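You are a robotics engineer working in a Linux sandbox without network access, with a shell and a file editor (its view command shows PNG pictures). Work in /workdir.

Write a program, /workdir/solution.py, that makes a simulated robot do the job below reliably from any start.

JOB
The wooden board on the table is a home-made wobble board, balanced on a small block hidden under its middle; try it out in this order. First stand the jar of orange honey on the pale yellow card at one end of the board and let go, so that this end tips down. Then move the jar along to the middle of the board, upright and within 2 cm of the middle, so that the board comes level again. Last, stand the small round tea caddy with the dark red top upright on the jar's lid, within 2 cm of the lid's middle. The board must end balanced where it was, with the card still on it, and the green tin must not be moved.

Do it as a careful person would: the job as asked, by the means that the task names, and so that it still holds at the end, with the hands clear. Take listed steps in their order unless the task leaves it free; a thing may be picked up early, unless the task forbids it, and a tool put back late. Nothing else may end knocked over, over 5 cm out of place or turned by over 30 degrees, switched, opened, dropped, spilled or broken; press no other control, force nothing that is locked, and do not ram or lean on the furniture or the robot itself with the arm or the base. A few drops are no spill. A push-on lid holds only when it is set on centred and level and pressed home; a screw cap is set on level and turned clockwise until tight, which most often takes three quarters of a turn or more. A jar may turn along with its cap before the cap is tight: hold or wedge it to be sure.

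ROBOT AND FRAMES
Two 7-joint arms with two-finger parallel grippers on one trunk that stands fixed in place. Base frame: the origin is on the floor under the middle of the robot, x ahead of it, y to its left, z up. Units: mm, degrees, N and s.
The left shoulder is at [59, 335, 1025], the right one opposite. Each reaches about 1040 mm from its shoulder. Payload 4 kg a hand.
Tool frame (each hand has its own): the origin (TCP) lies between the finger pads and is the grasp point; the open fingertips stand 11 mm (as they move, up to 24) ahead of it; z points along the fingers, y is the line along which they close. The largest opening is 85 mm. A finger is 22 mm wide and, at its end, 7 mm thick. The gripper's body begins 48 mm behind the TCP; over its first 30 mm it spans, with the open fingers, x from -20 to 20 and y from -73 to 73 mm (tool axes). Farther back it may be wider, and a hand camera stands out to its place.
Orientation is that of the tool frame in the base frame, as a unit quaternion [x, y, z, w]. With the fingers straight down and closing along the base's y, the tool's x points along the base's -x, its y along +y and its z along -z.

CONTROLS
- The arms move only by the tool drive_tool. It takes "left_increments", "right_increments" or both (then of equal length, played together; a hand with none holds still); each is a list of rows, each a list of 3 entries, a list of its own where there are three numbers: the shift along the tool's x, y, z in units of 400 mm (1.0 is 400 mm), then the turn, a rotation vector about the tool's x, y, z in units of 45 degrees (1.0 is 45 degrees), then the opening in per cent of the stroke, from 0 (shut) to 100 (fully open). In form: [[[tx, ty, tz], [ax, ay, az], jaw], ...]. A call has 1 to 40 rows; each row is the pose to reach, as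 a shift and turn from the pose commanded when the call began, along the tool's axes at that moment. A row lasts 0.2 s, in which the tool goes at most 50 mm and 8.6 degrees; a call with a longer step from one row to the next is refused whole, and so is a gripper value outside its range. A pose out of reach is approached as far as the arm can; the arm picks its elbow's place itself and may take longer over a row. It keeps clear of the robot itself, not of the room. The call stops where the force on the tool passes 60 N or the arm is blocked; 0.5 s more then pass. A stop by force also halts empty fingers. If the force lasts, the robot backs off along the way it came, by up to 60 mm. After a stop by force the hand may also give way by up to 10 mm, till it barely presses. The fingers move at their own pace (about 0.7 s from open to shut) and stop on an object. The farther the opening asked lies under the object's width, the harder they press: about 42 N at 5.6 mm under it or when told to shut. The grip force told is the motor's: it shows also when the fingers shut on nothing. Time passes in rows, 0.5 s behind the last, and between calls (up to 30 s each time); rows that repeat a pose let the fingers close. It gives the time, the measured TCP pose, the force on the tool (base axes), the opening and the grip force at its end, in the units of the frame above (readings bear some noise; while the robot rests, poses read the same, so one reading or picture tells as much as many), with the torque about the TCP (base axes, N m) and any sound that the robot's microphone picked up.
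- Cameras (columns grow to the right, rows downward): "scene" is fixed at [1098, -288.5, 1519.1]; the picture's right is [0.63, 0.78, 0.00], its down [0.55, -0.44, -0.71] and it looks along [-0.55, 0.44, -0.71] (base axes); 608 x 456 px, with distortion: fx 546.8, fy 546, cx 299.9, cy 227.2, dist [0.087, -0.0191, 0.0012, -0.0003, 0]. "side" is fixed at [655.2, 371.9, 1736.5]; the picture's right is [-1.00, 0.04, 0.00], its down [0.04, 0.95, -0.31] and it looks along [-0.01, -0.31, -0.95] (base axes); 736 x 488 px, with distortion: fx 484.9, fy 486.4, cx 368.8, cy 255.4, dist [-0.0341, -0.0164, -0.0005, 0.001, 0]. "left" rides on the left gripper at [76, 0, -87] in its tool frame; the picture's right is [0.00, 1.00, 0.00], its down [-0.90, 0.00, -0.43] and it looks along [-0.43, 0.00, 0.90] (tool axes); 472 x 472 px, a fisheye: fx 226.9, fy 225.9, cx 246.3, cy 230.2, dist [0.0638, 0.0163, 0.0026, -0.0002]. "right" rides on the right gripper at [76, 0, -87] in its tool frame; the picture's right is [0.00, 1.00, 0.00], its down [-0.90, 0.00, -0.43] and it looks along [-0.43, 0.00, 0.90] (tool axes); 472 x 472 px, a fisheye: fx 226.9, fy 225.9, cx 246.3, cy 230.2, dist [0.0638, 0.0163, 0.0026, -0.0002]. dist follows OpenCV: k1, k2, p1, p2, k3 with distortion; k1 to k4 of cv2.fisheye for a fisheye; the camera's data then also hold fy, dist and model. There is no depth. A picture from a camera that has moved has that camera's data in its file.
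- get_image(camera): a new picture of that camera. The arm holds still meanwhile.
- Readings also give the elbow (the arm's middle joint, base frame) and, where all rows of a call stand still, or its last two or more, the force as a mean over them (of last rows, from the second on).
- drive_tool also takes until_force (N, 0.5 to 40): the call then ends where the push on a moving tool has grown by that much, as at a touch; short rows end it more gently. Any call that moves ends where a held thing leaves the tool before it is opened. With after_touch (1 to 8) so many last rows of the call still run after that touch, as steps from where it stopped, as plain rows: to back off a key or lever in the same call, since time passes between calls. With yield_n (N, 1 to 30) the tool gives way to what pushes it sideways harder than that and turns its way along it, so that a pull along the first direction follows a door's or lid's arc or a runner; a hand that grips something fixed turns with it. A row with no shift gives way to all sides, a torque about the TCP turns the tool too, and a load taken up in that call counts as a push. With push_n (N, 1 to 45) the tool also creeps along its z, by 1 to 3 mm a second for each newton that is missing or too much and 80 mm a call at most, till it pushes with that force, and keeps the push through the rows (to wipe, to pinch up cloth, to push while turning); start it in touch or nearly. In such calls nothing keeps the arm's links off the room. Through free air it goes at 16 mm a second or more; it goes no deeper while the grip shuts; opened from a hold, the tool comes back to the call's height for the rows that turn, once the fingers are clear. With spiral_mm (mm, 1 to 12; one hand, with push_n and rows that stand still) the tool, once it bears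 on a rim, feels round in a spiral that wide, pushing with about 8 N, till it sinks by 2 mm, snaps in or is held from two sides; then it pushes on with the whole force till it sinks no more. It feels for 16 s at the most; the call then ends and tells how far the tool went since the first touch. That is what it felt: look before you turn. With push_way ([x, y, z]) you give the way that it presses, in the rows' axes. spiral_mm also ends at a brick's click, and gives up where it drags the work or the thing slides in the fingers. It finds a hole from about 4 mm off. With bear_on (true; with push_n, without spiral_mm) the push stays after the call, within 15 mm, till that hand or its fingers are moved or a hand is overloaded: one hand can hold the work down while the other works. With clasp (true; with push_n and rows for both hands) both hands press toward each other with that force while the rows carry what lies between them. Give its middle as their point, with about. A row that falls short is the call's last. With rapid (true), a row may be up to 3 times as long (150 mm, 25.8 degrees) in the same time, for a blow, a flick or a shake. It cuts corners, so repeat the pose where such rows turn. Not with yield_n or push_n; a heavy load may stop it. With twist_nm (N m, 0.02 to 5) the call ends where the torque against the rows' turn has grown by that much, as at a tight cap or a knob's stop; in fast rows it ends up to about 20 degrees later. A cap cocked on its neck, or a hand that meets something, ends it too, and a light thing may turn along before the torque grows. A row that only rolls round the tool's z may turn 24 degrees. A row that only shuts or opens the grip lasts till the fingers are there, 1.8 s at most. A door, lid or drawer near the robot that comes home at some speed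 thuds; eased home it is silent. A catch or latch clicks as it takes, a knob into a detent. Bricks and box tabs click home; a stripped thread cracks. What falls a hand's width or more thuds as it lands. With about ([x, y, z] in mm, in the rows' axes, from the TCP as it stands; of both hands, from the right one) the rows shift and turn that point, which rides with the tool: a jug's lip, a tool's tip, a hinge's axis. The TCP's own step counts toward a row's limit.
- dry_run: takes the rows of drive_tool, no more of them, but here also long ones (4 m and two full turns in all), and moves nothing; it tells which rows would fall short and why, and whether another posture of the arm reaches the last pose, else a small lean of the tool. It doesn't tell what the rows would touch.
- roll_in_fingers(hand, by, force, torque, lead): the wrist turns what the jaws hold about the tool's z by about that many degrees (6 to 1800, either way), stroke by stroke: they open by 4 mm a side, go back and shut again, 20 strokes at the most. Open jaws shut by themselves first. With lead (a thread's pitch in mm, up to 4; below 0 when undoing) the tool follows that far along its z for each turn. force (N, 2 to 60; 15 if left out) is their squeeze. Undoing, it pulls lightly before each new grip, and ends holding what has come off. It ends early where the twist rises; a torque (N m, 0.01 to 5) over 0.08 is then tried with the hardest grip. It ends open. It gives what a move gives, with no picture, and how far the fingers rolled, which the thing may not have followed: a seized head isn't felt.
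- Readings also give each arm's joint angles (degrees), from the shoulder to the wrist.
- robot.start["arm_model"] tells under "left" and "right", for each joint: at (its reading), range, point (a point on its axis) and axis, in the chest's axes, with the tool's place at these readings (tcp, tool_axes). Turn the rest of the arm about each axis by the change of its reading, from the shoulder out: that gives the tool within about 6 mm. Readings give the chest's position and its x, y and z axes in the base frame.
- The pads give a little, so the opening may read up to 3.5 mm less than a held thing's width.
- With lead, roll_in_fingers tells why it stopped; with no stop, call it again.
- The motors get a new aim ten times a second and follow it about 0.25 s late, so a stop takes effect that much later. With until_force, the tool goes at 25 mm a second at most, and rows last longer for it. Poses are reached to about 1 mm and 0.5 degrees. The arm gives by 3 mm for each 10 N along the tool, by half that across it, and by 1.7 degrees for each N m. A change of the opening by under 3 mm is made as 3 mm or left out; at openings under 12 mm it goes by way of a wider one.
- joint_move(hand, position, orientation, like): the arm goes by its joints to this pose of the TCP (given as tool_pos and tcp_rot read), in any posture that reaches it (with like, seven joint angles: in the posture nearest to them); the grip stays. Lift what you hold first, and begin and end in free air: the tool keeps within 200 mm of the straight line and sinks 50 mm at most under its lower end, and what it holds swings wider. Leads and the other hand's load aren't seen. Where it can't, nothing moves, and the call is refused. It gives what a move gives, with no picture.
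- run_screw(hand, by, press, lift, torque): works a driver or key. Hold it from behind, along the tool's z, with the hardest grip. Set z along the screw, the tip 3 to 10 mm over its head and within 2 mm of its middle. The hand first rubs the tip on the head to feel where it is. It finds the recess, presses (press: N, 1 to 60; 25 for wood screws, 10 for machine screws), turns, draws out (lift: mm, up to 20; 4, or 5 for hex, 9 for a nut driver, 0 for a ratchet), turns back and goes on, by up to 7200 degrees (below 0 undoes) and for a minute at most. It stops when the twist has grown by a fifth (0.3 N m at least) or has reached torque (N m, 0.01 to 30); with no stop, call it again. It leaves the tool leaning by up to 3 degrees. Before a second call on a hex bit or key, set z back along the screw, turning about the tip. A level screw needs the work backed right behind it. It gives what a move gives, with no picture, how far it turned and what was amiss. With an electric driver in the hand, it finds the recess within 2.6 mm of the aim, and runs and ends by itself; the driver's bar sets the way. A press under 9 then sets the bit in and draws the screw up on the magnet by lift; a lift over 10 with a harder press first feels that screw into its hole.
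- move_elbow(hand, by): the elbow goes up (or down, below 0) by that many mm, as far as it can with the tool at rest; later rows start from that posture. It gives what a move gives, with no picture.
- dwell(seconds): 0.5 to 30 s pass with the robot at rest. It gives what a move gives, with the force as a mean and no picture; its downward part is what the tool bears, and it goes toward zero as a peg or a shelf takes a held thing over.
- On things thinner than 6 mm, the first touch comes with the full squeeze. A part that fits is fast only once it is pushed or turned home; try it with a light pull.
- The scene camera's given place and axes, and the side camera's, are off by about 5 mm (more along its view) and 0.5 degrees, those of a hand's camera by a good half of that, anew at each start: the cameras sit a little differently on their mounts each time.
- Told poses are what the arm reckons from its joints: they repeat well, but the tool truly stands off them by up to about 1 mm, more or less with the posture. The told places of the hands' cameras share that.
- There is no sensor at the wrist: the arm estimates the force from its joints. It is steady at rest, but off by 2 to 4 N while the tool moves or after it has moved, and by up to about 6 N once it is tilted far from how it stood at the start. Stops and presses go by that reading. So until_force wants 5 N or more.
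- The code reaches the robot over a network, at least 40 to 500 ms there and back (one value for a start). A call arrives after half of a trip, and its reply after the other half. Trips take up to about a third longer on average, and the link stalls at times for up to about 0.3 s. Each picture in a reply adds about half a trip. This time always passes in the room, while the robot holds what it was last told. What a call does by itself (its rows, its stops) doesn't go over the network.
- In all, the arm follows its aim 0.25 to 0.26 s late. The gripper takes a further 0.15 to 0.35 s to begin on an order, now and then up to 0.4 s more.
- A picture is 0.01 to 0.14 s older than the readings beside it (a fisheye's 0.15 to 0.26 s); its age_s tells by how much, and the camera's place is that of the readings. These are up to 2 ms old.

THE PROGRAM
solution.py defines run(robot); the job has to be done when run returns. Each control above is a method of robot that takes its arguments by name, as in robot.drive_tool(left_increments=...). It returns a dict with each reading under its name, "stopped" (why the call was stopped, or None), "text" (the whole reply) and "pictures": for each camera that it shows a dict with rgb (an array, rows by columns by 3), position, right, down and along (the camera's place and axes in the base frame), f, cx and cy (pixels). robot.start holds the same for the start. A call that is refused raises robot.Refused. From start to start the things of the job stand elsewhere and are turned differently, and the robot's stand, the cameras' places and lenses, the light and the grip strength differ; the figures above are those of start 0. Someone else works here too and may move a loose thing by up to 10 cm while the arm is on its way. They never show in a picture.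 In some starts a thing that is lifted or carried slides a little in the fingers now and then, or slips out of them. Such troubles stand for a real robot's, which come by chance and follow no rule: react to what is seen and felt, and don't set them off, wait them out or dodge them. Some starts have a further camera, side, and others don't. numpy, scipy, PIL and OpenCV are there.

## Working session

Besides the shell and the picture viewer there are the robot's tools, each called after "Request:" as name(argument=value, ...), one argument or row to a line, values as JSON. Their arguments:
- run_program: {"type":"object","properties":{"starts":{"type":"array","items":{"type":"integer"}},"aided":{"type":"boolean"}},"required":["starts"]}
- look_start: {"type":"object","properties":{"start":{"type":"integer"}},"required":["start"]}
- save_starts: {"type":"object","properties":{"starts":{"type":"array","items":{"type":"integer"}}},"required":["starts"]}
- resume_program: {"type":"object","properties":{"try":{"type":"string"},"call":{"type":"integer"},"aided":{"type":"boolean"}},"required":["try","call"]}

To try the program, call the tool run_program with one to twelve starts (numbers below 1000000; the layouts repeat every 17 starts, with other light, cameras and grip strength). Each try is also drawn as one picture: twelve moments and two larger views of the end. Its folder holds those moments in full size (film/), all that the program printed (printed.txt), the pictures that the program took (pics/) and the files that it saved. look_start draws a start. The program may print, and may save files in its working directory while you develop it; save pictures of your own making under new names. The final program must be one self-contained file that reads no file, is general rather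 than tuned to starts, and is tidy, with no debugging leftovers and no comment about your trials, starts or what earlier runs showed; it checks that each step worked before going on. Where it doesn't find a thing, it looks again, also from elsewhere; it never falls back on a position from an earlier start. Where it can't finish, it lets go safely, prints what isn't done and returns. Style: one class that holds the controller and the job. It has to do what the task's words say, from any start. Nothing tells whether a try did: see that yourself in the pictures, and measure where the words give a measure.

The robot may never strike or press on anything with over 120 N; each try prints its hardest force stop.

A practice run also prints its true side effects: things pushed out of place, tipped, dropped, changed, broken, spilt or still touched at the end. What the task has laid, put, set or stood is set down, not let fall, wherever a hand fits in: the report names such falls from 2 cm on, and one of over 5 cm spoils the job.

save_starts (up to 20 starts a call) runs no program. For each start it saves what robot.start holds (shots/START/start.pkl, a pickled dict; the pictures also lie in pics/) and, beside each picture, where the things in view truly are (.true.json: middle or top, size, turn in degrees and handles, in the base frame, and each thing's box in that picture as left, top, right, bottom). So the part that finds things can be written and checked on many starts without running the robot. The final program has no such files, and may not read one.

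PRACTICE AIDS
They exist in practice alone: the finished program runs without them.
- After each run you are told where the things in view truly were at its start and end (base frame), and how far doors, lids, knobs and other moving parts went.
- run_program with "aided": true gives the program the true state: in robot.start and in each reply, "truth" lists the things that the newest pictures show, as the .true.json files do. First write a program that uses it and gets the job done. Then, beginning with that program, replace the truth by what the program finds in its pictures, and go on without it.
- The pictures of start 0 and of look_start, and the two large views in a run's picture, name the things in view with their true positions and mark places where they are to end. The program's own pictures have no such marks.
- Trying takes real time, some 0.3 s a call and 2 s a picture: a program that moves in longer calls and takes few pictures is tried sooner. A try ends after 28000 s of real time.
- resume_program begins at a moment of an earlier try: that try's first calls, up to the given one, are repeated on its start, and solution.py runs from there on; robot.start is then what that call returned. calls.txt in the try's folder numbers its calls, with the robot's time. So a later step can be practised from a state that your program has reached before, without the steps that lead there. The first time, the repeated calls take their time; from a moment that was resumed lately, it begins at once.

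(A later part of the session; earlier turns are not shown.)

View /workdir/dev/v1.png

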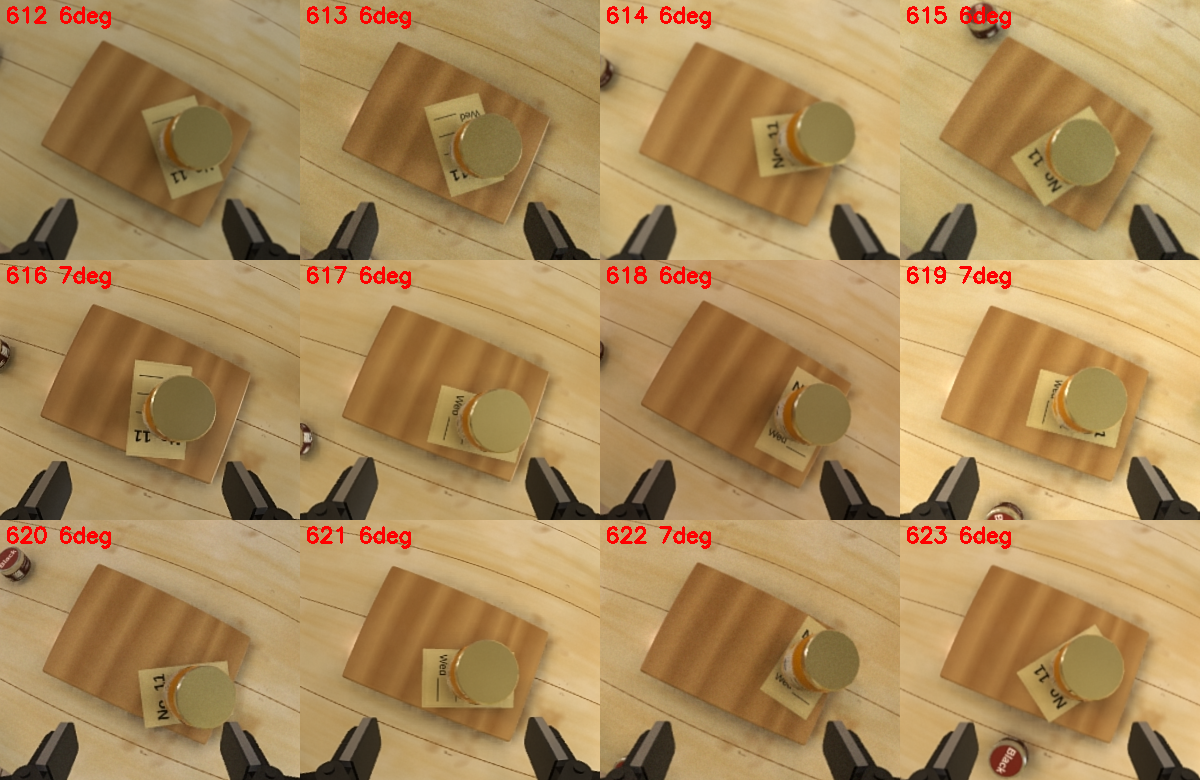

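```bash
cd /workdir; cat solution.py | sed -n 1,460p
```

```text
"""Tries out a wobble board with a jar of honey, then stands a tea caddy on the jar.

The hands work leaning forward with their cameras on top, which then look straight down on
what the fingers take. Things are carried low, so that a slip does no harm, and each step
is checked in a new picture before the next one begins. Units: mm, degrees, N.
"""
from itertools import product
from types import SimpleNamespace

import cv2
import numpy as np
from scipy.optimize import least_squares
from scipy.spatial.transform import Rotation as Rot

UP = np.array([0.0, 0.0, 1.0])
LEVEL = Rot.identity()
LIGHT, RED, YELLOW = range(3)

TABLE = 750.0
BOARD_HALF = np.array([90.0, 130.0])
BOARD_THICK = 14.0
BLOCK_HALF = 12.0
BLOCK_HEIGHT = 14.0
BOARD_TOP = TABLE + BLOCK_HEIGHT + BOARD_THICK
CARD_HALF = np.array([40.0, 65.0])

HANDS = {'left': 1, 'right': -1}
STROKE = 85.0
POSTURE = [0.0, 20.0, 0.0, 100.0, 0.0, 35.0, 0.0]
WRIST_BEHIND = 310.0
WRIST_RANGE = (340.0, 700.0)
HAND_HULL = np.array([*product((-11, 11), (-50, 50), (15, -10)), *product((-14, 14), (-62, 62), (-30,)),
                      *product((-20, 20), (-73, -35, 0, 35, 73), (-48, -78)),
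                      *product((-68,), (-30, 0, 30), (-82, -130)), *product((-50,), (-45, 0, 45), (-175, -220))])
# A finger's outline as its camera sees it: start, end and outward way of each edge, with y from the pad.
FINGER_EDGES = np.array([[[11, 1, 6.5], [11, 6, 6.5], [0, 0, 1]], [[9, 0.7, 11], [-9, 0.7, 11], [0, -1, 0]],
                         [[-11, 0.5, 7], [-11, 0.5, -15], [0, -1, 0]], [[11, 9.8, -8], [11, 9.8, -26], [0, 1, 0]]])
LOOKOUTS = ((620.0, 340.0), (720.0, 180.0), (680.0, 500.0))
TRAVEL_HEIGHT = TABLE + 210.0
CLEARANCE = 8.0
ATTEMPTS = 20
SEARCHES = 24


# ---------------------------------------------------------------- geometry

def turned(yaw):
    return Rot.from_euler('z', yaw, degrees=True)


def yaw_of(rot):
    x = rot.apply([1, 0, 0])
    return np.degrees(np.arctan2(x[1], x[0]))


def lean_of(rot):
    """The part of a turn that takes a thing off the vertical."""
    return rot * turned(-yaw_of(rot))


def hand_frame(heading, tilt):
    """Fingers down and tilted toward the heading, with the camera on top."""
    return Rot.from_euler('xyz', [180, -tilt, heading], degrees=True)


def at_height(point, z):
    return np.array([point[0], point[1], z])


def apart(a, b):
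    """Distance as seen from above."""
    return np.linalg.norm((a - b)[..., :2], axis=-1)


def line(start, end, step):
    """Points at most a step apart that lead from start to end."""
    count = max(1, int(np.ceil(np.linalg.norm(end - start) / step)))
    return np.linspace(start, end, count + 1)[1:]


def grid(centre, half, step, rot=LEVEL):
    """Points of a plane rectangle: rows go along its x, columns along its y."""
    x, y = (np.arange(-(h // step), h // step + 1) * step for h in np.broadcast_to(half, 2))
    local = np.stack(np.broadcast_arrays(x[:, None], y[None, :], 0.0), -1)
    return centre + local @ rot.as_matrix().T


def work_area(height):
    return grid(np.array([830.0, 0.0, height]), (380, 720), 4.0)


# ---------------------------------------------------------------- pictures

def camera_axes(picture):
    return Rot.from_matrix(np.c_[picture['right'], picture['down'], picture['along']])


def project(view, points):
    """Pixels at which a camera sees base-frame points."""
    d = points - view['position']
    x, y, z = d @ view['right'], d @ view['down'], d @ view['along']
    k = view['dist']
    if view['model'] == 'fisheye':
        r = np.hypot(x, y) + 1e-9
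        t = np.arctan2(r, z)
        scale = t * np.polyval([k[3], k[2], k[1], k[0], 1], t * t) / r
        u, v = x * scale, y * scale
    else:
        x, y = x / np.maximum(z, 1), y / np.maximum(z, 1)
        r2 = np.minimum(x * x + y * y, 1.5)
        scale = np.polyval([k[4], k[1], k[0], 1], r2)
        u = x * scale + 2 * k[2] * x * y + k[3] * (r2 + 2 * x * x)
        v = y * scale + 2 * k[3] * x * y + k[2] * (r2 + 2 * y * y)
    return np.stack([view['cx'] + view['f'] * u, view['cy'] + view['fy'] * v], -1)


def onto_plane(view, points, centre, rot=LEVEL):
    """Where the camera's rays through points meet a plane, in that plane's axes."""
    eye = rot.inv().apply(view['position'] - centre)
    rays = (points - view['position']) @ rot.as_matrix()
    return eye - rays * (eye[2] / rays[..., 2:])


def colours(view, points):
    """Light, red and yellow at a 2-D array of points; NaN outside the picture."""
    pixels = project(view, points).astype(np.float32)
    return cv2.remap(view['colour'], pixels, None, cv2.INTER_LINEAR, borderValue=(np.nan,) * 3)


def make_view(picture):
    """A picture with its colours told against the table top, which takes out light and cast."""
    view = {key: np.array(picture[key], float) for key in ('position', 'right', 'down', 'along')}
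    view.update(f=picture['f'], fy=picture.get('fy', picture['f']), cx=picture['cx'], cy=picture['cy'],
                dist=picture.get('dist', np.zeros(5)), model=picture.get('model'))
    log = np.log(cv2.GaussianBlur(picture['rgb'].astype(np.float32), (0, 0), 0.7) + 10)
    view['colour'] = np.dstack([log.mean(2), log[..., 0] - log[..., 1], log[..., 1] - log[..., 2]])
    table = work_area(TABLE)[15::4, ::4]
    rays = table - view['position']
    seen = colours(view, table)[rays @ view['along'] > 0.6 * np.linalg.norm(rays, axis=-1)]
    seen = seen[np.isfinite(seen[:, LIGHT])]
    if len(seen):
        view['colour'] -= np.median(seen[seen[:, LIGHT] > np.percentile(seen[:, LIGHT], 75) - 0.5], 0)
    return view


def ramp(value, low, high):
    """0 under low and where nothing is seen, 1 over high."""
    return np.nan_to_num(np.clip((value - low) / (high - low), 0, 1))


def lit(colour):
    return ramp(colour[..., LIGHT], -1.3, -1.0)


def wood(colour):
    return ramp(colour[..., RED], 0.05, 0.11) * lit(colour)


def honey(colour):
    return ramp(colour[..., YELLOW], 0.45, 0.7) * ramp(colour[..., RED], 0.08, 0.16)


def dark_red(colour):
    return ramp(colour[..., RED], 0.28, 0.4) * ramp(-colour[..., YELLOW], -0.25, -0.1)


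def green(colour):
    return ramp(-colour[..., RED], 0.25, 0.4) * ramp(colour[..., YELLOW], 0.1, 0.3)


def any_step(inner, outer):
    return np.linalg.norm((inner - outer) * [1, 2, 1.5], axis=-1)


def red_step(inner, outer):
    return (inner - outer)[..., RED]


def wood_step(inner, outer):
    return red_step(inner, outer) * lit(inner) * lit(outer)


# colour shows at colour_height on a band of radius band (0: on the top); disc is the radius of
# the round mark on the top and rim its kind of edge; depth is how far under the top it is gripped.
JAR = SimpleNamespace(name='jar', radius=35.0, height=90.0, colour=honey, colour_height=68.0, band=35.0,
                      disc=31.7, contrast=(1, 2, 1.5), rim=any_step, depth=29.0)
CADDY = SimpleNamespace(name='caddy', radius=26.0, height=40.0, colour=dark_red, colour_height=40.0, band=0.0,
                        disc=21.5, contrast=(0, 1, 0), rim=red_step, depth=12.0)
TIN = SimpleNamespace(name='tin', radius=37.0, height=110.0, colour=green, colour_height=30.0, band=37.0)


def finger_offset(view, position, rot, opening):
    """How far a hand camera truly stands off its told place (tool axes), from the open fingertips."""
    start, end, outward = np.moveaxis(FINGER_EDGES, 1, 0)
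    points = np.linspace(start, end, 6).reshape(-1, 3) + [0, opening / 2, 0]
    points, outward = (np.r_[a, a * [1, -1, 1]] for a in (points, np.tile(outward, (6, 1))))
    best = np.zeros(3)
    for step in (1.0, 0.25):
        shifts = best + step * (np.indices((29,) * 3).reshape(3, -1).T - 14)
        free, dark = (colours(view, position + (points + side * outward - shifts[:, None]) @ rot.as_matrix().T)
                      for side in (1.2, -1.2))
        score = (ramp(free, -0.8, -0.3) * ramp(free - dark, 0, 1.2))[..., LIGHT].mean(1)
        best = shifts[score.argmax()]
    return best if score.max() > 0.47 else np.zeros(3)


def edge_points(view, points, normals, span, step):
    """The strongest step within span of each outline point, and how strong it is."""
    offsets = np.linspace(-span, span, 41)
    across = points[:, None] + offsets[:, None] * normals[:, None]
    pixel = np.linalg.norm(points.mean(0) - view['position']) / view['f']
    inner, outer = (colours(view, across + side * pixel * normals[:, None]) for side in (-1, 1))
    strength = np.nan_to_num(step(inner, outer)) * (1 - 0.4 * (offsets / span) ** 2)
    best = np.arange(len(points)), strength.argmax(1)
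    return across[best], strength[best]


def best_rectangle(votes, half, step, yaw_step):
    """Score, yaw and index of the rectangle that holds the most votes and has the fewest round it."""
    reach = int((np.hypot(*half) + 20) / step)
    x, y = (np.indices((2 * reach + 1,) * 2) - reach) * step
    best = (-np.inf,)
    for yaw in np.arange(-90, 90, yaw_step):
        c, s = np.cos(np.radians(yaw)), np.sin(np.radians(yaw))
        out = np.maximum(np.abs(c * x + s * y) - half[0], np.abs(c * y - s * x) - half[1])
        kernel = np.where(out < 0, 1.0, -1.0 * (out < 12)) / np.sum(out < 0)
        score = cv2.filter2D(votes, -1, kernel, borderType=cv2.BORDER_CONSTANT)
        peak = np.unravel_index(score.argmax(), score.shape)
        best = max(best, (score[peak], yaw, peak))
    return best


def spot_board(views):
    """Rough middle and turn of the board's top, or None."""
    points = work_area(BOARD_TOP)
    seen = [colours(view, points) for view in views]
    votes = sum(map(wood, seen)) / np.maximum(sum(map(lit, seen)), 1)
    score, yaw, peak = best_rectangle(votes, BOARD_HALF, 4.0, 6)
    return (points[peak], turned(yaw)) if score > 0.3 else None


def spot_thing(views, thing):
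    """Rough middle of a thing's top, from its colour, or None."""
    points = work_area(TABLE + thing.colour_height)
    votes = 0
    for view in views:
        toward = (view['position'] - points) * [1, 1, 0]
        toward /= np.linalg.norm(toward, axis=-1, keepdims=True) + 1e-6
        found = cv2.GaussianBlur(thing.colour(colours(view, points + 0.8 * thing.band * toward)), (0, 0), 3)
        votes = votes + np.minimum(found, 0.3) + 0.3 * found
    peak = np.unravel_index(votes.argmax(), votes.shape)
    return at_height(points[peak], TABLE + thing.height) if votes[peak] > 0.15 else None


def fit_board(view, middle, rot):
    """The share of the board's rounded edges that fits, with the middle and turn of its top."""
    outward = np.repeat([[1, 0, 0], [0, 1, 0], [-1, 0, 0], [0, -1, 0]], 30, 0)
    sideways = np.cross(UP, outward) * np.tile(np.linspace(-0.9, 0.9, 30), 4)[:, None]
    outline = (outward + sideways) * [*BOARD_HALF, 0]
    sunk = 0.4 * BOARD_THICK * UP

    def misfit(change):
        place, angles = np.split(pose + change, 2)
        turn = Rot.from_rotvec(angles, degrees=True)
        off = np.sum((onto_plane(view, rim, place - turn.apply(sunk), turn) - outline) * outward, 1)
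        return np.r_[off[use], 0.5 * (place[2] - BOARD_TOP), 0.1 * angles[:2]]

    for span in (25.0, 12.0, 6.0, 4.0):
        rim, strength = edge_points(view, middle + rot.apply(outline - sunk), rot.apply(outward), span, wood_step)
        use = strength > 0.05
        if use.sum() < 30:
            return 0.0, middle, rot
        pose = np.r_[middle, rot.as_rotvec(degrees=True)]
        fit = least_squares(misfit, np.zeros(6), loss='cauchy', f_scale=span / 4)
        middle, rot = middle + fit.x[:3], Rot.from_rotvec(pose[3:] + fit.x[3:], degrees=True)
    return np.sum(np.abs(fit.fun[:-3]) < 1.5) / len(outline), middle, rot


def find_card(view, middle, rot, standing):
    """Middle and turn of the card in the board's axes, or None; standing holds things with their tops."""
    points = grid(middle, BOARD_HALF - 4, 2.0, rot)
    colour = colours(view, points)
    votes = (1 - 2 * wood(colour)) * lit(colour)
    rays = view['position'] - points
    for thing, top in standing:
        for centre in top - np.linspace(0, thing.height, 10)[:, None] * rot.apply(UP):
            crossing = points + rays * (centre[2] - points[..., 2:]) / rays[..., 2:]
            votes[apart(crossing, centre) < thing.radius + 3] = 0
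    score, yaw, peak = best_rectangle(votes, CARD_HALF, 2.0, 3)
    return (rot.inv().apply(points[peak] - middle), turned(yaw)) if score > 0.2 else None


def best_ring(view, thing, centre, reach, heights, allowed):
    """Score and middle of the best outline of a thing's round top near centre, at one of the heights."""
    radius = thing.disc
    points = grid(centre, reach + 1.5 * radius, 1.0)
    image = cv2.GaussianBlur(colours(view, points) * np.float32(thing.contrast), (0, 0), 1.0)
    gx, gy = np.nan_to_num(np.gradient(image, axis=(0, 1)))
    power = (gx * gx + gy * gy).sum(-1) + 0.02 ** 2
    cos2, sin2 = (gx * gx - gy * gy).sum(-1) / power, (2 * gx * gy).sum(-1) / power
    eye, best = view['position'], (0.0, centre)
    for height in heights:
        scale = (eye[2] - height) / (eye[2] - centre[2])
        half = int(radius / scale) + 4
        x, y = np.indices((2 * half + 1,) * 2) - half
        ring = np.exp(-0.5 * (np.hypot(x, y) - radius / scale) ** 2)
        score = sum(cv2.filter2D(part, -1, ring * wave(2 * np.arctan2(y, x)) / ring.sum(),
                                 borderType=cv2.BORDER_CONSTANT) for part, wave in ((cos2, np.cos), (sin2, np.sin)))
        places = eye + (points - eye) * scale
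        score *= (apart(places, centre) < reach) & allowed(places)
        peak = np.unravel_index(score.argmax(), score.shape)
        if score[peak] > best[0]:
            best = score[peak], places[peak]
    return best


def fit_disc(view, centre, thing, rot):
    """The share of the rim that fits and the middle of a thing's top; rim seen against its own side is left out."""
    angles = np.linspace(0, 2 * np.pi, 72, endpoint=False)
    normals = rot.apply(np.c_[np.cos(angles), np.sin(angles), 0 * angles])
    if thing.disc > thing.radius - 4:
        normals = normals[normals @ (view['position'] - centre) < thing.disc + 5]
    for span in (4.0, 2.5, 2.0):
        rim, strength = edge_points(view, centre + thing.disc * normals, normals, span, thing.rim)
        rim = rim[strength > 0.06]
        if len(rim) < 12:
            return 0.0, centre
        fit = least_squares(lambda by: np.linalg.norm(onto_plane(view, rim, centre + by, rot), axis=1) - thing.disc,
                            np.zeros(3), loss='cauchy', f_scale=0.7)
        centre = centre + fit.x
    return np.sum(np.abs(fit.fun) < 1.2) / len(normals), centre


# ---------------------------------------------------------------- the robot and its job

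class WobbleBoardJob:
    def __init__(self, robot):
        self.robot = robot
        self.readings = robot.start
        self.cameras = list(robot.start['pictures'])
        self.jaw = dict.fromkeys(HANDS, STROKE)
        self.camera_offset = dict.fromkeys(HANDS, np.zeros(3))
        self.shoulder, self.mount = {}, {}
        for hand in HANDS:
            joint = robot.start['arm_model'][hand]['point'][1]
            self.shoulder[hand] = robot.start['chest position'] + joint @ np.array(robot.start['chest axes'])
            (position, rot), picture = self.pose(hand), robot.start['pictures'][hand]
            self.mount[hand] = rot.inv().apply(picture['position'] - position), rot.inv() * camera_axes(picture)
        self.hand = 'right'
        self.hold = None
        self.failed_grips = []
        self.searches = 0
        self.board = self.board_home = self.card = self.parking = None
        self.tops = {}
        self.tipped = self.rocking = False
        self.lever = 34.0

    # ---- moving

    def pose(self, hand=None):
        hand = hand or self.hand
        return np.array(self.readings[hand + '_tool_pos']), Rot.from_quat(self.readings[hand + '_tcp_rot'])

    def opening(self):
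        return self.readings[self.hand + '_gripper_width']

    def drive(self, steps, **options):
        rows = [[(shift / 400).tolist(), (turn / 45).tolist(), 100 * self.jaw[self.hand] / STROKE]
                for shift, turn in steps]
        self.readings = self.robot.drive_tool(**{self.hand + '_increments': rows}, **options)

    def set_jaw(self, opening):
        self.jaw[self.hand] = opening
        self.drive([(np.zeros(3), np.zeros(3))] * 2)

    def drive_to(self, position, rot, step, **options):
        """Goes in a straight line and tells how far from the goal the tool has ended."""
        here, axes = self.pose()
        shift, turn = axes.inv().apply(position - here), (axes.inv() * rot).as_rotvec(degrees=True)
        count = int(np.clip(np.ceil(max(np.linalg.norm(shift) / step, np.linalg.norm(turn) / 7.5)), 1, 40))
        self.drive([(shift * k / count, turn * k / count) for k in range(1, count + 1)], **options)
        return np.linalg.norm(self.pose()[0] - position)

    def move(self, position, rot, step=40.0):
        short = self.drive_to(position, rot, step)
        if self.readings['stopped']:
            raise RuntimeError(self.readings['stopped'])
        if short > 10:
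            self.failed_grips.append((self.hand, rot))
            raise RuntimeError(f'the {self.hand} hand fell short of its goal')

    def feel_down(self, position, rot, step, slack):
        """Goes gently to a pose and tells whether it met something; a stop farther off than slack is tried twice."""
        left = np.inf
        for _ in range(5):
            before, left = left, self.drive_to(position, rot, step, until_force=6.5)
            if left < slack or left > before - 2:
                break
        return bool(self.readings['stopped']) or left > 3

    def rise(self):
        position, rot = self.pose()
        if position[2] < TRAVEL_HEIGHT - 10:
            self.move(at_height(position, TRAVEL_HEIGHT), rot)

    def travel(self, position, rot):
        """Goes to a pose at or above travel height, over everything on the table."""
        here, axes = self.pose()
        if np.linalg.norm(position - here) > 5 or (axes.inv() * rot).magnitude() > 0.05:
            self.rise()
            self.move(position, rot)

    def go_to_lookout(self, index=0):
        x, y = LOOKOUTS[index]
        self.travel(np.array([x, y * HANDS[self.hand], TRAVEL_HEIGHT + 40]), hand_frame(0, 28))

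    def unwind(self):
        """Brings an arm whose joints have little room left back into the plain elbow-up posture."""
        if np.abs(np.subtract(self.readings[self.hand + '_joint angles'], POSTURE)).max() > 100:
            self.go_to_lookout()
            position, rot = self.pose()
            try:
                self.readings = self.robot.joint_move(hand=self.hand, position=position.tolist(),
                                                      orientation=rot.as_quat().tolist(), like=POSTURE)
            except self.robot.Refused as refusal:
                print(f'The {self.hand} arm keeps its posture: {refusal}')

    def use(self, hand):
        """Changes hands, with the other one out of the way."""
        if hand != self.hand:
            self.go_to_lookout()
            self.hand = hand

    def heading(self, hand, point):
        way = point - self.shoulder[hand]
        return np.degrees(np.arctan2(way[1], way[0]))

    def turn_cameras_up(self):
        """Rolls each hand half round, the way its last joint has room for, and calibrates its camera."""
        for self.hand in HANDS:
            arm = self.robot.start['arm_model'][self.hand]
            way = -np.sign(arm['at'][6] * np.dot(arm['axis'][6], arm['tool_axes'][2]))
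            self.rise()
            position, rot = self.pose()
            self.move(position, rot * turned(90 * way))
            self.go_to_lookout()
            self.unwind()
            view = self.look()
            self.camera_offset[self.hand] = finger_offset(view, *view['tool'], self.opening())

    # ---- seeing

    def look(self, camera=None):
        camera = camera or self.hand
        view = make_view(self.robot.get_image(camera=camera)['pictures'][camera])
        if camera in HANDS:
            place, axes = self.mount[camera]
            rot = camera_axes(view) * axes.inv()
            view['tool'] = view['position'] - rot.apply(place), rot
            view['position'] += rot.apply(self.camera_offset[camera])
```

```bash
cd /workdir; cat solution.py | sed -n 460,901p
```

```text
            view['position'] += rot.apply(self.camera_offset[camera])
        return view

    def search(self, what, spot):
        """What spot finds in all cameras' views, from one pair of lookouts after another."""
        for _ in LOOKOUTS:
            index = self.searches % len(LOOKOUTS)
            for self.hand in sorted(HANDS, key=lambda hand: hand != self.hand):
                self.go_to_lookout(index)
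            views = [self.look(camera) for camera in self.cameras]
            for self.hand in HANDS:
                self.go_to_lookout()
            for thing in (JAR, CADDY, TIN):
                if thing.name not in self.tops and (top := spot_thing(views, thing)) is not None:
                    self.tops[thing.name] = top
            if (found := spot(views)) is not None:
                return found
            self.searches += 1
        raise RuntimeError(f'the {what} is not to be seen')

    def on_board(self, point):
        """A point in the board's axes, from the middle of its top."""
        middle, rot = self.board
        return (point - middle) @ rot.as_matrix()

    def is_over_board(self, point):
        return np.all(np.abs(self.on_board(point)[:2]) <= BOARD_HALF)

    def level_board(self):
        """Middle and turn that the board's top has when it lies level."""
        middle, rot = self.board
        return at_height(middle - BOARD_THICK * rot.apply(UP), BOARD_TOP), turned(yaw_of(rot))

    def tipped_board(self, end):
        """Middle and turn of the board's top with one end (+1 or -1 along its y) down on the table."""
        middle, rot = self.level_board()
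        tip = Rot.from_rotvec([-end * np.arcsin(BLOCK_HEIGHT / (BOARD_HALF[1] - BLOCK_HALF)), 0, 0])
        pivot = np.array([0, end * BLOCK_HALF, -BOARD_THICK])
        return middle + rot.apply(pivot - tip.apply(pivot)), rot * tip

    def support(self, thing, top):
        """Height and lean that a thing's top has if it stands about there: on the jar, the board or the table."""
        middle, rot = self.board
        normal = rot.apply(UP)
        foot = top - thing.height * normal
        if not self.is_over_board(foot):
            return TABLE + thing.height, LEVEL
        height = BOARD_TOP - np.dot((foot - middle)[:2], normal[:2]) + thing.height * normal[2]
        if thing is CADDY and top[2] > height + JAR.height / 2:
            height += JAR.height
        return height, (lean_of(rot) if normal[2] < np.cos(np.radians(3)) else LEVEL)

    def find_top(self, view, thing, near, reach, heights, lean=None):
        """Middle of a thing's round top, or None."""
        def allowed(places):
            red = cv2.blur(dark_red(colours(view, places)), (25, 25))
            tin = self.tops.get(TIN.name)
            return ((red > 0.3) == (thing is CADDY)) & (tin is None or apart(places, tin) > 45)

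        score, top = best_ring(view, thing, near, reach, heights, allowed)
        share, top = fit_disc(view, top, thing, self.support(thing, top)[1] if lean is None else lean)
        return top if score + share > (1.35 if reach > 30 else 1.05) else None

    def find_standing(self, view, thing, near, reach):
        """Middle of the top of a thing that stands near a place, or None."""
        floors = [TABLE, BOARD_TOP - CLEARANCE, BOARD_TOP] + [BOARD_TOP + JAR.height] * (thing is CADDY)
        floors = [floor for floor in floors if floor + thing.height < view['position'][2] - 50]
        top = self.find_top(view, thing, at_height(near, floors[0] + thing.height), reach, np.add(floors, thing.height))
        if top is not None:
            height, eye = self.support(thing, top)[0], view['position']
            if abs(top[2] - height) < 0.08 * (eye[2] - height):
                top = eye + (top - eye) * (eye[2] - height) / (eye[2] - top[2])
            self.tops[thing.name] = top
        return top

    def view_board(self):
        """Looks down on the board and measures how it lies; gives the view."""
        for attempt in range(3):
            if self.board is None or attempt:
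                self.searches += attempt > 0
                self.board = self.search('board', spot_board)
                self.use(min(HANDS, key=lambda hand: apart(self.shoulder[hand], self.board[0])))
            middle = self.board[0]
            heading = self.heading(self.hand, middle) + (0, 20, -20)[self.searches % 3]
            self.travel(at_height(middle - turned(heading).apply([90, 0, 0]), TRAVEL_HEIGHT + 10),
                        hand_frame(heading, 28))
            view = self.look()
            guesses = self.level_board(), self.tipped_board(1), self.tipped_board(-1)
            share, middle, rot = max((fit_board(view, *guess) for guess in guesses), key=lambda fit: fit[0])
            if share > 0.5:
                self.board = middle, rot
                return view
        raise RuntimeError('the edges of the board are not to be made out')

    # ---- planning

    def gaps(self, points, but):
        """How far points are from the board, the table and the things but one."""
        local = self.on_board(points)
        outside = np.linalg.norm(np.maximum(np.abs(local[..., :2]) - BOARD_HALF, 0), axis=-1)
        gap = np.minimum(np.maximum(outside, 3 * local[..., 2]), 3 * (points[..., 2] - TABLE))
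        for thing in (JAR, CADDY, TIN):
            if thing is not but and thing.name in self.tops:
                top = self.tops[thing.name]
                gap = np.minimum(gap, np.maximum(apart(points, top) - thing.radius, points[..., 2] - top[2]))
        return gap

    def awkwardness(self, thing, hand, rot, tools):
        """How far the tool at these places is out of reach or too near to other things."""
        wrist = np.linalg.norm(tools - WRIST_BEHIND * rot.apply(UP) - self.shoulder[hand], axis=-1)
        strain = np.max(np.abs(wrist - np.clip(wrist, *WRIST_RANGE)))
        crowding = np.clip(20 - self.gaps(tools[:, None] + rot.apply(HAND_HULL), thing), 0, None)
        return 3 * strain + np.max(np.sum(crowding ** 2, 1)) / 20

    def choose_grip(self, thing, foot):
        """Hand and hand frame that suit both taking the thing and standing it at foot."""
        ends = [self.tops[thing.name] - thing.depth * UP, foot + (thing.height - thing.depth) * UP]
        tools = np.array(ends + [at_height(end, TRAVEL_HEIGHT) for end in ends])
        choices = []
        for hand, swing, tilt in product(HANDS, range(-60, 61, 10), (30, 36, 42, 48)):
            rot = hand_frame(np.mean([self.heading(hand, end) for end in ends]) + swing, tilt)
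            effort = 0.1 * abs(swing) + 0.5 * tilt + 0.1 * apart(ends[0], self.shoulder[hand])
            effort += 8 * (hand != self.hand)
            effort += 10 * sum(hand == h and (rot.inv() * r).magnitude() < 0.3 for h, r in self.failed_grips)
            choices.append((self.awkwardness(thing, hand, rot, tools) + effort, hand, rot))
        return min(choices, key=lambda choice: choice[0])[1:]

    def choose_gate(self, thing, start, goal):
        """The place beside the board to which a thing is carried low, to be lifted there."""
        middle, rot = self.level_board()
        if start[2] > TABLE + CLEARANCE:
            return start
        corners = [[1, 1], [-1, 1], [-1, -1], [1, -1], [1, 1]] * (BOARD_HALF + thing.radius + 24)
        rim = np.concatenate([line(a, b, 15) for a, b in zip(corners, corners[1:])])
        angles = np.radians(np.arange(0, 360, 20))
        body = np.c_[thing.radius * np.cos(angles), thing.radius * np.sin(angles), 0 * angles]

        def cost(gate):
            low = line(start, gate, 15)
            high = line(at_height(gate, goal[2]), goal, 15)
            feet = np.r_[low + CLEARANCE * UP, high + 2 * CLEARANCE * UP]
            rub = np.clip(20 - self.gaps(feet[:, None] + body, thing).min(), 0, None)
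            tools = feet + (thing.height - thing.depth) * UP
            return (apart(start, gate) + 3 * apart(gate, goal) + 100 * rub
                    + 10 * self.awkwardness(thing, self.hand, self.hold.frame, tools))

        return min([start, *(at_height(middle + rot.apply([*point, 0]), TABLE) for point in rim)], key=cost)

    def card_spot(self):
        """The place on the card (board axes) that is nearest its middle and tips that end, not the side."""
        middle, rot = self.card
        spots = grid(np.zeros(3), BOARD_HALF - JAR.radius - 3, 1.0).reshape(-1, 3)
        lever = spots[:, 1] * np.copysign(1, middle[1])
        spots = spots[(lever >= self.lever) & (np.abs(spots[:, 0]) <= 0.6 * lever)]
        return spots[np.argmin(np.sum((rot.inv().apply(spots - middle)[:, :2] / CARD_HALF) ** 2, 1))]

    def middle_spot(self):
        """A place near the board's middle where the jar, if it can, stands flat on the card and not on its edge."""
        middle, rot = self.card
        spots = grid(np.zeros(3), 12, 1.0).reshape(-1, 3)
        spots = spots[np.linalg.norm(spots, axis=1) <= (11 if self.rocking else 8)]
        inside = np.min(CARD_HALF - np.abs(rot.inv().apply(spots - middle)[:, :2]), 1)
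        return spots[np.argmin(np.linalg.norm(spots, axis=1) + 3 * np.clip(6 - inside, 0, 6.5))]

    # ---- handling

    def reach_round(self, thing, foot):
        """Brings the open fingers round a thing that may be moved meanwhile; gives the hand frame and its lean."""
        for _ in range(8):
            if thing.name not in self.tops:
                self.search(thing.name, lambda views: self.tops.get(thing.name))
            hand, frame = self.choose_grip(thing, foot)
            self.use(hand)
            top = self.tops.pop(thing.name)
            self.travel(at_height(top, TRAVEL_HEIGHT), frame)
            seen = self.find_standing(self.look(), thing, top, 130)
            if seen is None:
                self.searches += 1
                continue
            if apart(seen, top) > 25:
                continue
            lean = self.support(thing, seen)[1]
            rot, axis = lean * frame, lean.apply(UP)
            self.move(seen + 35 * axis, rot)
            top = self.find_standing(self.look(), thing, seen, 60)
            if top is None or apart(top, seen) > 5:
                continue
            grasp = top - thing.depth * axis
            self.feel_down(grasp, rot, 4.0, 4.0)
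            if np.linalg.norm(self.pose()[0] - grasp) < 5:
                seen = self.find_standing(self.look(), thing, top, 30)
                if seen is not None and apart(seen, top) < 4:
                    return frame, lean
            else:
                self.failed_grips.append((hand, frame))
            self.move(top + 35 * axis, rot, 15.0)
        raise RuntimeError(f'the fingers could not be brought round the {thing.name}')

    def pick(self, thing, foot):
        """Grips a thing in a way that suits standing it at foot; gives the place of its own foot."""
        frame, lean = self.reach_round(thing, foot)
        top = self.tops[thing.name]
        start = top - thing.height * lean.apply(UP)
        position, rot = self.pose()
        self.hold = SimpleNamespace(thing=thing, frame=frame, lean=lean, top=rot.inv().apply(top - position),
                                    refuge=(start, lean))
        self.set_jaw(2 * thing.radius - 14)
        self.check_hold()
        return start

    def is_gripping(self):
        return self.opening() > self.jaw[self.hand] + 3

    def see_held(self):
        """Measures where the thing sits between the fingers; tells whether it was seen."""
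        hold = self.hold
        for _ in range(2):
            view = self.look()
            position, rot = view['tool']
            expected = position + rot.apply(hold.top)
            top = self.find_top(view, hold.thing, expected, 25, expected[2] - np.arange(-3, 45, 3), hold.lean)
            if top is not None:
                hold.top = rot.inv().apply(top - position)
                self.tops[hold.thing.name] = top
                return True
        return False

    def slide(self):
        """How far the thing has slid down in the fingers in all."""
        return self.hold.thing.depth - self.pose()[1].apply(self.hold.top)[2]

    def check_hold(self):
        if self.readings[self.hand + '_grip_force'] < 10:
            self.set_jaw(self.jaw[self.hand])
        if not self.is_gripping():
            raise RuntimeError(f'the {self.hold.thing.name} is not in the fingers')
        if not self.see_held():
            raise RuntimeError(f'the {self.hold.thing.name} is not seen upright in the fingers')

    def grip_deeper(self):
        """Runs the barely open fingers down a thing that has slipped onto the board's edge; they keep it up."""
        thing, shut = self.hold.thing, self.jaw[self.hand]
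        self.set_jaw(2 * thing.radius + 5)
        self.see_held()
        position, rot = self.pose()
        top = position + rot.apply(self.hold.top)
        self.feel_down(top - (thing.depth - 4) * UP, rot, 4.0, 4.0)
        self.hold.top = rot.inv().apply(top - self.pose()[0])
        self.set_jaw(shut)
        self.see_held()

    def tool_for(self, foot, lean):
        """The tool's pose that has the held thing stand at foot."""
        rot = lean * self.hold.frame
        return foot + self.hold.thing.height * lean.apply(UP) - rot.apply(self.hold.top), rot

    def held_foot(self):
        position, rot = self.pose()
        return position + rot.apply(self.hold.top) - self.hold.thing.height * self.hold.lean.apply(UP)

    def carry_to(self, foot, step=40.0, may_slide=np.inf):
        """Carries the thing upright to foot, making up for a slide in the fingers."""
        for _ in range(3):
            self.move(*self.tool_for(foot, LEVEL), step)
            self.hold.lean = LEVEL
            self.check_hold()
            if self.slide() > may_slide:
                raise RuntimeError(f'the {self.hold.thing.name} has slid in the fingers')
            if self.held_foot()[2] > foot[2] - 3.5:
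                return
            step = 4.0
        raise RuntimeError(f'the {self.hold.thing.name} keeps sliding in the fingers')

    def bring_beside_board(self, thing, goal, height):
        """Takes a thing, carries it low to the board's edge and lifts it to a height; gives its foot."""
        start = self.pick(thing, goal)
        gate = self.choose_gate(thing, start, goal)
        if start[2] > TABLE + CLEARANCE:
            self.carry_to(at_height(start, max(start[2], BOARD_TOP) + CLEARANCE), 3.0)
        else:
            self.parking = gate
            self.carry_to(start + CLEARANCE * UP, 4.0, may_slide=12)
        if gate is not start:
            self.hold.refuge = None
            self.carry_to(gate + CLEARANCE * UP, may_slide=12)
            self.hold.refuge = gate, LEVEL
        if self.held_foot()[2] < height - 4:
            self.carry_to(at_height(gate, height), may_slide=12)
        return at_height(gate, height)

    def set_down(self, foot, lean):
        """Lowers the thing till it stands, opens the fingers and draws them off along its axis."""
        thing, axis = self.hold.thing, lean.apply(UP)
        self.hold.lean = lean
        felt = any(self.feel_down(*self.tool_for(foot - depth * UP, lean), 2.0, depth + 3) for depth in (4, 18))
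        if not felt and foot[2] > TABLE + CLEARANCE:
            raise RuntimeError(f'nothing is felt under the {thing.name}')
        self.tops[thing.name] = foot + thing.height * axis
        self.set_jaw(STROKE)
        self.hold = None
        position, rot = self.pose()
        self.move(position + (thing.depth + 30) * axis, rot, 20.0)

    def let_go(self):
        """After a mishap: stands what is still held in a safe place, or takes the empty fingers away."""
        if self.hold is not None and self.is_gripping():
            foot, lean = self.hold.refuge or (at_height(self.held_foot(), TABLE), LEVEL)
            self.hold.refuge = None
            if apart(self.held_foot(), foot) > 8:
                if self.slide() > 18 and self.held_foot()[2] < BOARD_TOP:
                    self.grip_deeper()
                here = self.held_foot()
                height = max(here[2] + 3, BOARD_TOP + 2 * CLEARANCE)
                for via in (here, foot):
                    self.drive_to(*self.tool_for(at_height(via, height), self.hold.lean), 8.0)
            if self.is_gripping():
                self.set_down(foot, lean)
        if self.hold is not None:
            self.hold = None
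            position, rot = self.pose()
            self.drive_to(position + 50 * UP, rot, 15.0)
            self.set_jaw(STROKE)

    # ---- the job

    def stand_jar(self, spot, board):
        """Stands the jar on a spot of the board (board axes), which then lies as given."""
        middle, rot = self.level_board()
        goal = middle + rot.apply(spot)
        start = self.bring_beside_board(JAR, goal, BOARD_TOP + CLEARANCE)
        for foot in line(start, goal + CLEARANCE * UP, 20.0):
            self.carry_to(foot, 10.0, may_slide=np.inf if self.is_over_board(foot) else 25)
        self.set_down(board[0] + board[1].apply(spot), lean_of(board[1]))
        self.rocking = False

    def stand_caddy(self):
        """Stands the caddy on the middle of the lid, having made sure that the jar is still in its place."""
        lid = self.tops[JAR.name]
        self.bring_beside_board(CADDY, lid, lid[2] + 2 * CLEARANCE)
        seen = self.find_top(self.look(), JAR, lid, 110, [lid[2], lid[2] - CLEARANCE, TABLE + JAR.height])
        if seen is not None and apart(seen, lid) > 12:
            raise RuntimeError('the jar has been moved')
        self.carry_to(lid + 2 * CLEARANCE * UP)
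        self.set_down(lid, LEVEL)

    def take_caddy_off(self):
        """Lifts the caddy over the jar and stands it on the table beside the board."""
        height = BOARD_TOP + JAR.height + 2 * CLEARANCE
        start = self.pick(CADDY, self.parking)
        self.carry_to(at_height(start, height), 10.0)
        self.carry_to(at_height(self.parking, height))
        self.hold.refuge = self.parking, LEVEL
        self.carry_to(self.parking + CLEARANCE * UP)
        self.set_down(self.parking, LEVEL)

    def inspect(self):
        """Measures the board; gives the card and the tops of jar and caddy, or None for what is not on it."""
        view = self.view_board()
        middle, rot = self.board
        caddy = self.find_standing(view, CADDY, middle, 200)
        covered = caddy is not None and caddy[2] > BOARD_TOP + JAR.height
        lid = self.tops.get(JAR.name) if covered else self.find_standing(view, JAR, middle, 200)
        standing = [(thing, top) for thing, top in ((JAR, lid), (CADDY, caddy)) if top is not None]
        card = find_card(view, middle, rot, standing)
        return card, *(top if top is not None and self.is_over_board(top) else None for top in (lid, caddy))

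    def stays_put(self, caddy):
        """Watches the caddy for a while: on a jar that rocks, it creeps."""
        self.robot.dwell(seconds=4)
        seen = self.find_standing(self.look(), CADDY, caddy, 60)
        if seen is None:
            raise RuntimeError('the caddy is no longer seen on the jar')
        return apart(seen, caddy) < 3

    def next_step(self):
        """Inspects the board; gives in words what is not done, if anything, and the action for it, if any."""
        card, lid, caddy = self.inspect()
        self.card = card or self.card
        self.board_home = self.board_home or self.level_board()
        jar = np.full(2, np.inf) if lid is None else self.on_board(lid)[:2]
        slope = np.degrees(self.board[1].inv().apply(UP)[:2])
        level = np.linalg.norm(slope) < 3.5
        off_middle = np.linalg.norm(jar)
        if caddy is not None and self.parking is not None:
            if not level or off_middle > 16:
                return 'the board is not balanced under the caddy', self.take_caddy_off
            self.rocking = not self.stays_put(caddy)
            if self.rocking:
                return 'the caddy does not stay put on the jar', self.take_caddy_off
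            if apart(caddy, lid) > 13:
                return 'the caddy is not in the middle of the lid', self.stand_caddy
            if apart(self.level_board()[0], self.board_home[0]) > 20:
                return 'the board is not where it was', None
            if card is None:
                return 'the card is not to be seen on the board', None
            return None, None
        if not self.tipped:
            if self.card is None:
                self.searches += 1
                raise RuntimeError('the card is not to be seen on the board')
            spot = self.card_spot()
            end = np.sign(spot[1])
            on_card = np.linalg.norm(jar - spot[:2]) < 15
            self.tipped = on_card and -end * slope[1] > 4
            if not self.tipped:
                self.lever = min(self.lever + 10 * on_card, 80)
                return ('the jar has not tipped the board from the card',
                        lambda: self.stand_jar(self.card_spot(), self.tipped_board(end)))
        spot = self.middle_spot()
        if off_middle < 14 and not self.rocking:
            if level:
                return 'the caddy is not on the jar', self.stand_caddy
            spot = np.r_[8 * slope / np.linalg.norm(slope), 0]
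        return 'the jar does not balance the board in its middle', lambda: self.stand_jar(spot, self.level_board())

    def work(self):
        """Does step after step, each again if it went wrong; gives what is left undone, or None."""
        undone = 'nothing has been moved'
        for attempts_left in range(ATTEMPTS, -1, -1):
            try:
                self.let_go()
                self.unwind()
                undone, action = self.next_step()
                if action is None or not attempts_left or self.searches >= SEARCHES:
                    break
                action()
            except (RuntimeError, self.robot.Refused) as trouble:
                print(f'Trouble: {trouble}.')
        return undone

    def run(self):
        try:
            self.turn_cameras_up()
            undone = self.work()
            self.go_to_lookout()
        except (RuntimeError, self.robot.Refused) as trouble:
            undone = trouble
        print(f'Not done: {undone}.' if undone else 'Done.')


def run(robot):
    WobbleBoardJob(robot).run()
```

Request:
run_program(
  starts=[624,625,626,627,628,7341,18233,92717,150404,333338,640129,918273],
)

```text
start 624: the program ran to its end; ended at 135 s after 104 calls; force stops 0; side effects: none; picture: runs/042_start624/film.png
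truly, at the start (base frame, mm): sealed jar of orchard honey middle [739.0, -212.0, 795.0], turned -100.0 degrees; time card 11 middle [821.0, -2.0, 778.0], turned 22.0 degrees; bread board middle [780.0, 50.0, 771.0], turned 180.0 degrees; caddy of black tea middle [538.0, 451.0, 770.0], turned -45.0 degrees
truly, at the end (base frame, mm): sealed jar of orchard honey middle [779.0, 54.0, 824.0], turned -88.0 degrees; time card 11 middle [820.0, 7.0, 778.0], turned 27.0 degrees; bread board middle [779.0, 50.0, 771.0], turned -179.0 degrees; caddy of black tea middle [777.0, 57.0, 889.0], turned -51.0 degrees; tin of peas middle [876.0, -250.0, 805.0], turned -180.0 degrees
Done.

start 625: the program ran to its end; ended at 124 s after 98 calls; force stops 0; side effects: none; picture: runs/042_start625/film.png
truly, at the start (base frame, mm): sealed jar of orchard honey middle [667.0, -383.0, 795.0], turned -97.0 degrees; time card 11 middle [755.0, -130.0, 778.0], turned 74.0 degrees; bread board middle [780.0, -50.0, 771.0], turned 180.0 degrees; caddy of black tea middle [565.0, 151.0, 770.0], turned -98.0 degrees
truly, at the end (base frame, mm): sealed jar of orchard honey middle [782.0, -50.0, 823.0], turned -97.0 degrees; time card 11 middle [755.0, -130.0, 778.0], turned 74.0 degrees; bread board middle [781.0, -50.0, 771.0], turned 180.0 degrees; caddy of black tea middle [783.0, -49.0, 888.0], turned -98.0 degrees; tin of peas middle [1016.0, -350.0, 805.0], turned 180.0 degrees
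Done.

start 626: the program ran to its end; ended at 121 s after 101 calls; force stops 0; side effects: none; picture: runs/042_start626/film.png
truly, at the start (base frame, mm): sealed jar of orchard honey middle [652.0, -262.0, 795.0], turned -100.0 degrees; time card 11 middle [765.0, -75.0, 778.0], turned -58.0 degrees; bread board middle [780.0, -50.0, 771.0], turned 180.0 degrees; caddy of black tea middle [672.0, 335.0, 770.0], turned -97.0 degrees
truly, at the end (base frame, mm): sealed jar of orchard honey middle [780.0, -49.0, 824.0], turned -101.0 degrees; time card 11 middle [765.0, -75.0, 778.0], turned -59.0 degrees; bread board middle [780.0, -50.0, 771.0], turned 179.0 degrees; caddy of black tea middle [782.0, -48.0, 889.0], turned -90.0 degrees; tin of peas middle [913.0, -350.0, 805.0], turned 180.0 degrees
Done.

start 627: the program ran to its end; ended at 155 s after 139 calls; force stops 0; side effects: none; picture: runs/042_start627/film.png
truly, at the start (base frame, mm): sealed jar of orchard honey middle [747.0, -219.0, 795.0], turned -175.0 degrees; time card 11 middle [745.0, -36.0, 778.0], turned 71.0 degrees; bread board middle [780.0, 0.0, 771.0], turned 180.0 degrees; caddy of black tea middle [764.0, 497.0, 770.0], turned -138.0 degrees
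truly, at the end (base frame, mm): sealed jar of orchard honey middle [777.0, -10.0, 824.0], turned -175.0 degrees; time card 11 middle [745.0, -36.0, 778.0], turned 70.0 degrees; bread board middle [781.0, 0.0, 771.0], turned 179.0 degrees; caddy of black tea middle [778.0, -7.0, 889.0], turned -138.0 degrees; tin of peas middle [950.0, -191.0, 805.0], turned 180.0 degrees
Done.

start 628: the program ran to its end; ended at 127 s after 103 calls; force stops 0; side effects: none; picture: runs/042_start628/film.png
truly, at the start (base frame, mm): sealed jar of orchard honey middle [867.0, -350.0, 795.0], turned -11.0 degrees; time card 11 middle [812.0, -26.0, 778.0], turned -91.0 degrees; bread board middle [780.0, 50.0, 771.0], turned 180.0 degrees; caddy of black tea middle [603.0, 534.0, 770.0], turned -155.0 degrees
truly, at the end (base frame, mm): sealed jar of orchard honey middle [778.0, 53.0, 823.0], turned -10.0 degrees; time card 11 middle [812.0, -26.0, 778.0], turned -91.0 degrees; bread board middle [780.0, 50.0, 771.0], turned -180.0 degrees; caddy of black tea middle [777.0, 52.0, 888.0], turned -157.0 degrees; tin of peas middle [950.0, -208.0, 805.0], turned 180.0 degrees
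Done.

start 7341: the program ran to its end; ended at 112 s after 100 calls; force stops 0; side effects: none; picture: runs/042_start7341/film.png
truly, at the start (base frame, mm): sealed jar of orchard honey middle [652.0, -262.0, 795.0], turned -100.0 degrees; time card 11 middle [765.0, -75.0, 778.0], turned -58.0 degrees; bread board middle [780.0, -50.0, 771.0], turned 180.0 degrees; caddy of black tea middle [672.0, 335.0, 770.0], turned -97.0 degrees
truly, at the end (base frame, mm): sealed jar of orchard honey middle [781.0, -46.0, 824.0], turned -99.0 degrees; time card 11 middle [766.0, -73.0, 778.0], turned -58.0 degrees; bread board middle [781.0, -48.0, 771.0], turned -180.0 degrees; caddy of black tea middle [785.0, -43.0, 889.0], turned -95.0 degrees; tin of peas middle [913.0, -350.0, 805.0], turned 180.0 degrees
Done.

start 18233: the program ran to its end; ended at 143 s after 99 calls; force stops 0; side effects: none; picture: runs/042_start18233/film.png
truly, at the start (base frame, mm): sealed jar of orchard honey middle [637.0, -353.0, 795.0], turned 146.0 degrees; time card 11 middle [754.0, -88.0, 778.0], turned -159.0 degrees; bread board middle [780.0, -50.0, 771.0], turned 180.0 degrees; caddy of black tea middle [686.0, 357.0, 770.0], turned -161.0 degrees
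truly, at the end (base frame, mm): sealed jar of orchard honey middle [775.0, -50.0, 824.0], turned 145.0 degrees; time card 11 middle [755.0, -88.0, 778.0], turned -159.0 degrees; bread board middle [781.0, -50.0, 771.0], turned 180.0 degrees; caddy of black tea middle [774.0, -51.0, 889.0], turned -161.0 degrees
Done.

start 92717: the program ran to its end; ended at 136 s after 113 calls; force stops 0; side effects: none; picture: runs/042_start92717/film.png
truly, at the start (base frame, mm): sealed jar of orchard honey middle [867.0, -350.0, 795.0], turned -11.0 degrees; time card 11 middle [812.0, -26.0, 778.0], turned -91.0 degrees; bread board middle [780.0, 50.0, 771.0], turned 180.0 degrees; caddy of black tea middle [603.0, 534.0, 770.0], turned -155.0 degrees
truly, at the end (base frame, mm): sealed jar of orchard honey middle [779.0, 52.0, 823.0], turned -10.0 degrees; time card 11 middle [812.0, -26.0, 778.0], turned -91.0 degrees; bread board middle [780.0, 50.0, 771.0], turned 180.0 degrees; caddy of black tea middle [779.0, 52.0, 888.0], turned -155.0 degrees; tin of peas middle [950.0, -208.0, 805.0], turned 180.0 degrees
Done.

start 150404: the program ran to its end; ended at 110 s after 99 calls; force stops 0; side effects: none; picture: runs/042_start150404/film.png
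truly, at the start (base frame, mm): sealed jar of orchard honey middle [723.0, -288.0, 795.0], turned 177.0 degrees; time card 11 middle [751.0, -104.0, 778.0], turned -173.0 degrees; bread board middle [780.0, -50.0, 771.0], turned 180.0 degrees; caddy of black tea middle [625.0, 157.0, 770.0], turned 50.0 degrees
truly, at the end (base frame, mm): sealed jar of orchard honey middle [778.0, -49.0, 824.0], turned 175.0 degrees; time card 11 middle [750.0, -103.0, 778.0], turned -174.0 degrees; bread board middle [780.0, -49.0, 771.0], turned 179.0 degrees; caddy of black tea middle [778.0, -48.0, 889.0], turned 50.0 degrees; tin of peas middle [950.0, -428.0, 805.0], turned 180.0 degrees
Done.

start 333338: the program ran to its end; ended at 126 s after 101 calls; force stops 0; side effects: none; picture: runs/042_start333338/film.png
truly, at the start (base frame, mm): sealed jar of orchard honey middle [695.0, -262.0, 795.0], turned 45.0 degrees; time card 11 middle [798.0, -69.0, 778.0], turned 33.0 degrees; bread board middle [780.0, 0.0, 771.0], turned 180.0 degrees; caddy of black tea middle [777.0, 284.0, 770.0], turned -68.0 degrees
truly, at the end (base frame, mm): sealed jar of orchard honey middle [787.0, -4.0, 824.0], turned 47.0 degrees; time card 11 middle [800.0, -67.0, 778.0], turned 33.0 degrees; bread board middle [781.0, 2.0, 771.0], turned -180.0 degrees; caddy of black tea middle [792.0, -4.0, 889.0], turned -68.0 degrees; tin of peas middle [950.0, -401.0, 805.0], turned -180.0 degrees
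Done.

start 640129: the program ran to its end; ended at 127 s after 106 calls; force stops 0; side effects: none; picture: runs/042_start640129/film.png
truly, at the start (base frame, mm): sealed jar of orchard honey middle [673.0, -282.0, 795.0], turned -13.0 degrees; time card 11 middle [765.0, -89.0, 778.0], turned 55.0 degrees; bread board middle [780.0, -50.0, 771.0], turned 180.0 degrees; caddy of black tea middle [621.0, -50.0, 770.0], turned 172.0 degrees
truly, at the end (base frame, mm): sealed jar of orchard honey middle [776.0, -54.0, 824.0], turned -16.0 degrees; time card 11 middle [765.0, -88.0, 778.0], turned 55.0 degrees; bread board middle [780.0, -49.0, 771.0], turned 180.0 degrees; caddy of black tea middle [778.0, -55.0, 889.0], turned 166.0 degrees
Done.

start 918273: the program ran to its end; ended at 131 s after 101 calls; force stops 0; side effects: none; picture: runs/042_start918273/film.png
truly, at the start (base frame, mm): sealed jar of orchard honey middle [586.0, -272.0, 795.0], turned -130.0 degrees; time card 11 middle [772.0, -25.0, 778.0], turned 132.0 degrees; bread board middle [780.0, 0.0, 771.0], turned 180.0 degrees; caddy of black tea middle [533.0, 47.0, 770.0], turned 79.0 degrees
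truly, at the end (base frame, mm): sealed jar of orchard honey middle [780.0, 2.0, 824.0], turned -128.0 degrees; time card 11 middle [772.0, -25.0, 778.0], turned 131.0 degrees; bread board middle [781.0, 0.0, 771.0], turned 179.0 degrees; caddy of black tea middle [780.0, 5.0, 889.0], turned 78.0 degrees; tin of peas middle [950.0, -361.0, 805.0], turned 180.0 degrees
Done.
```

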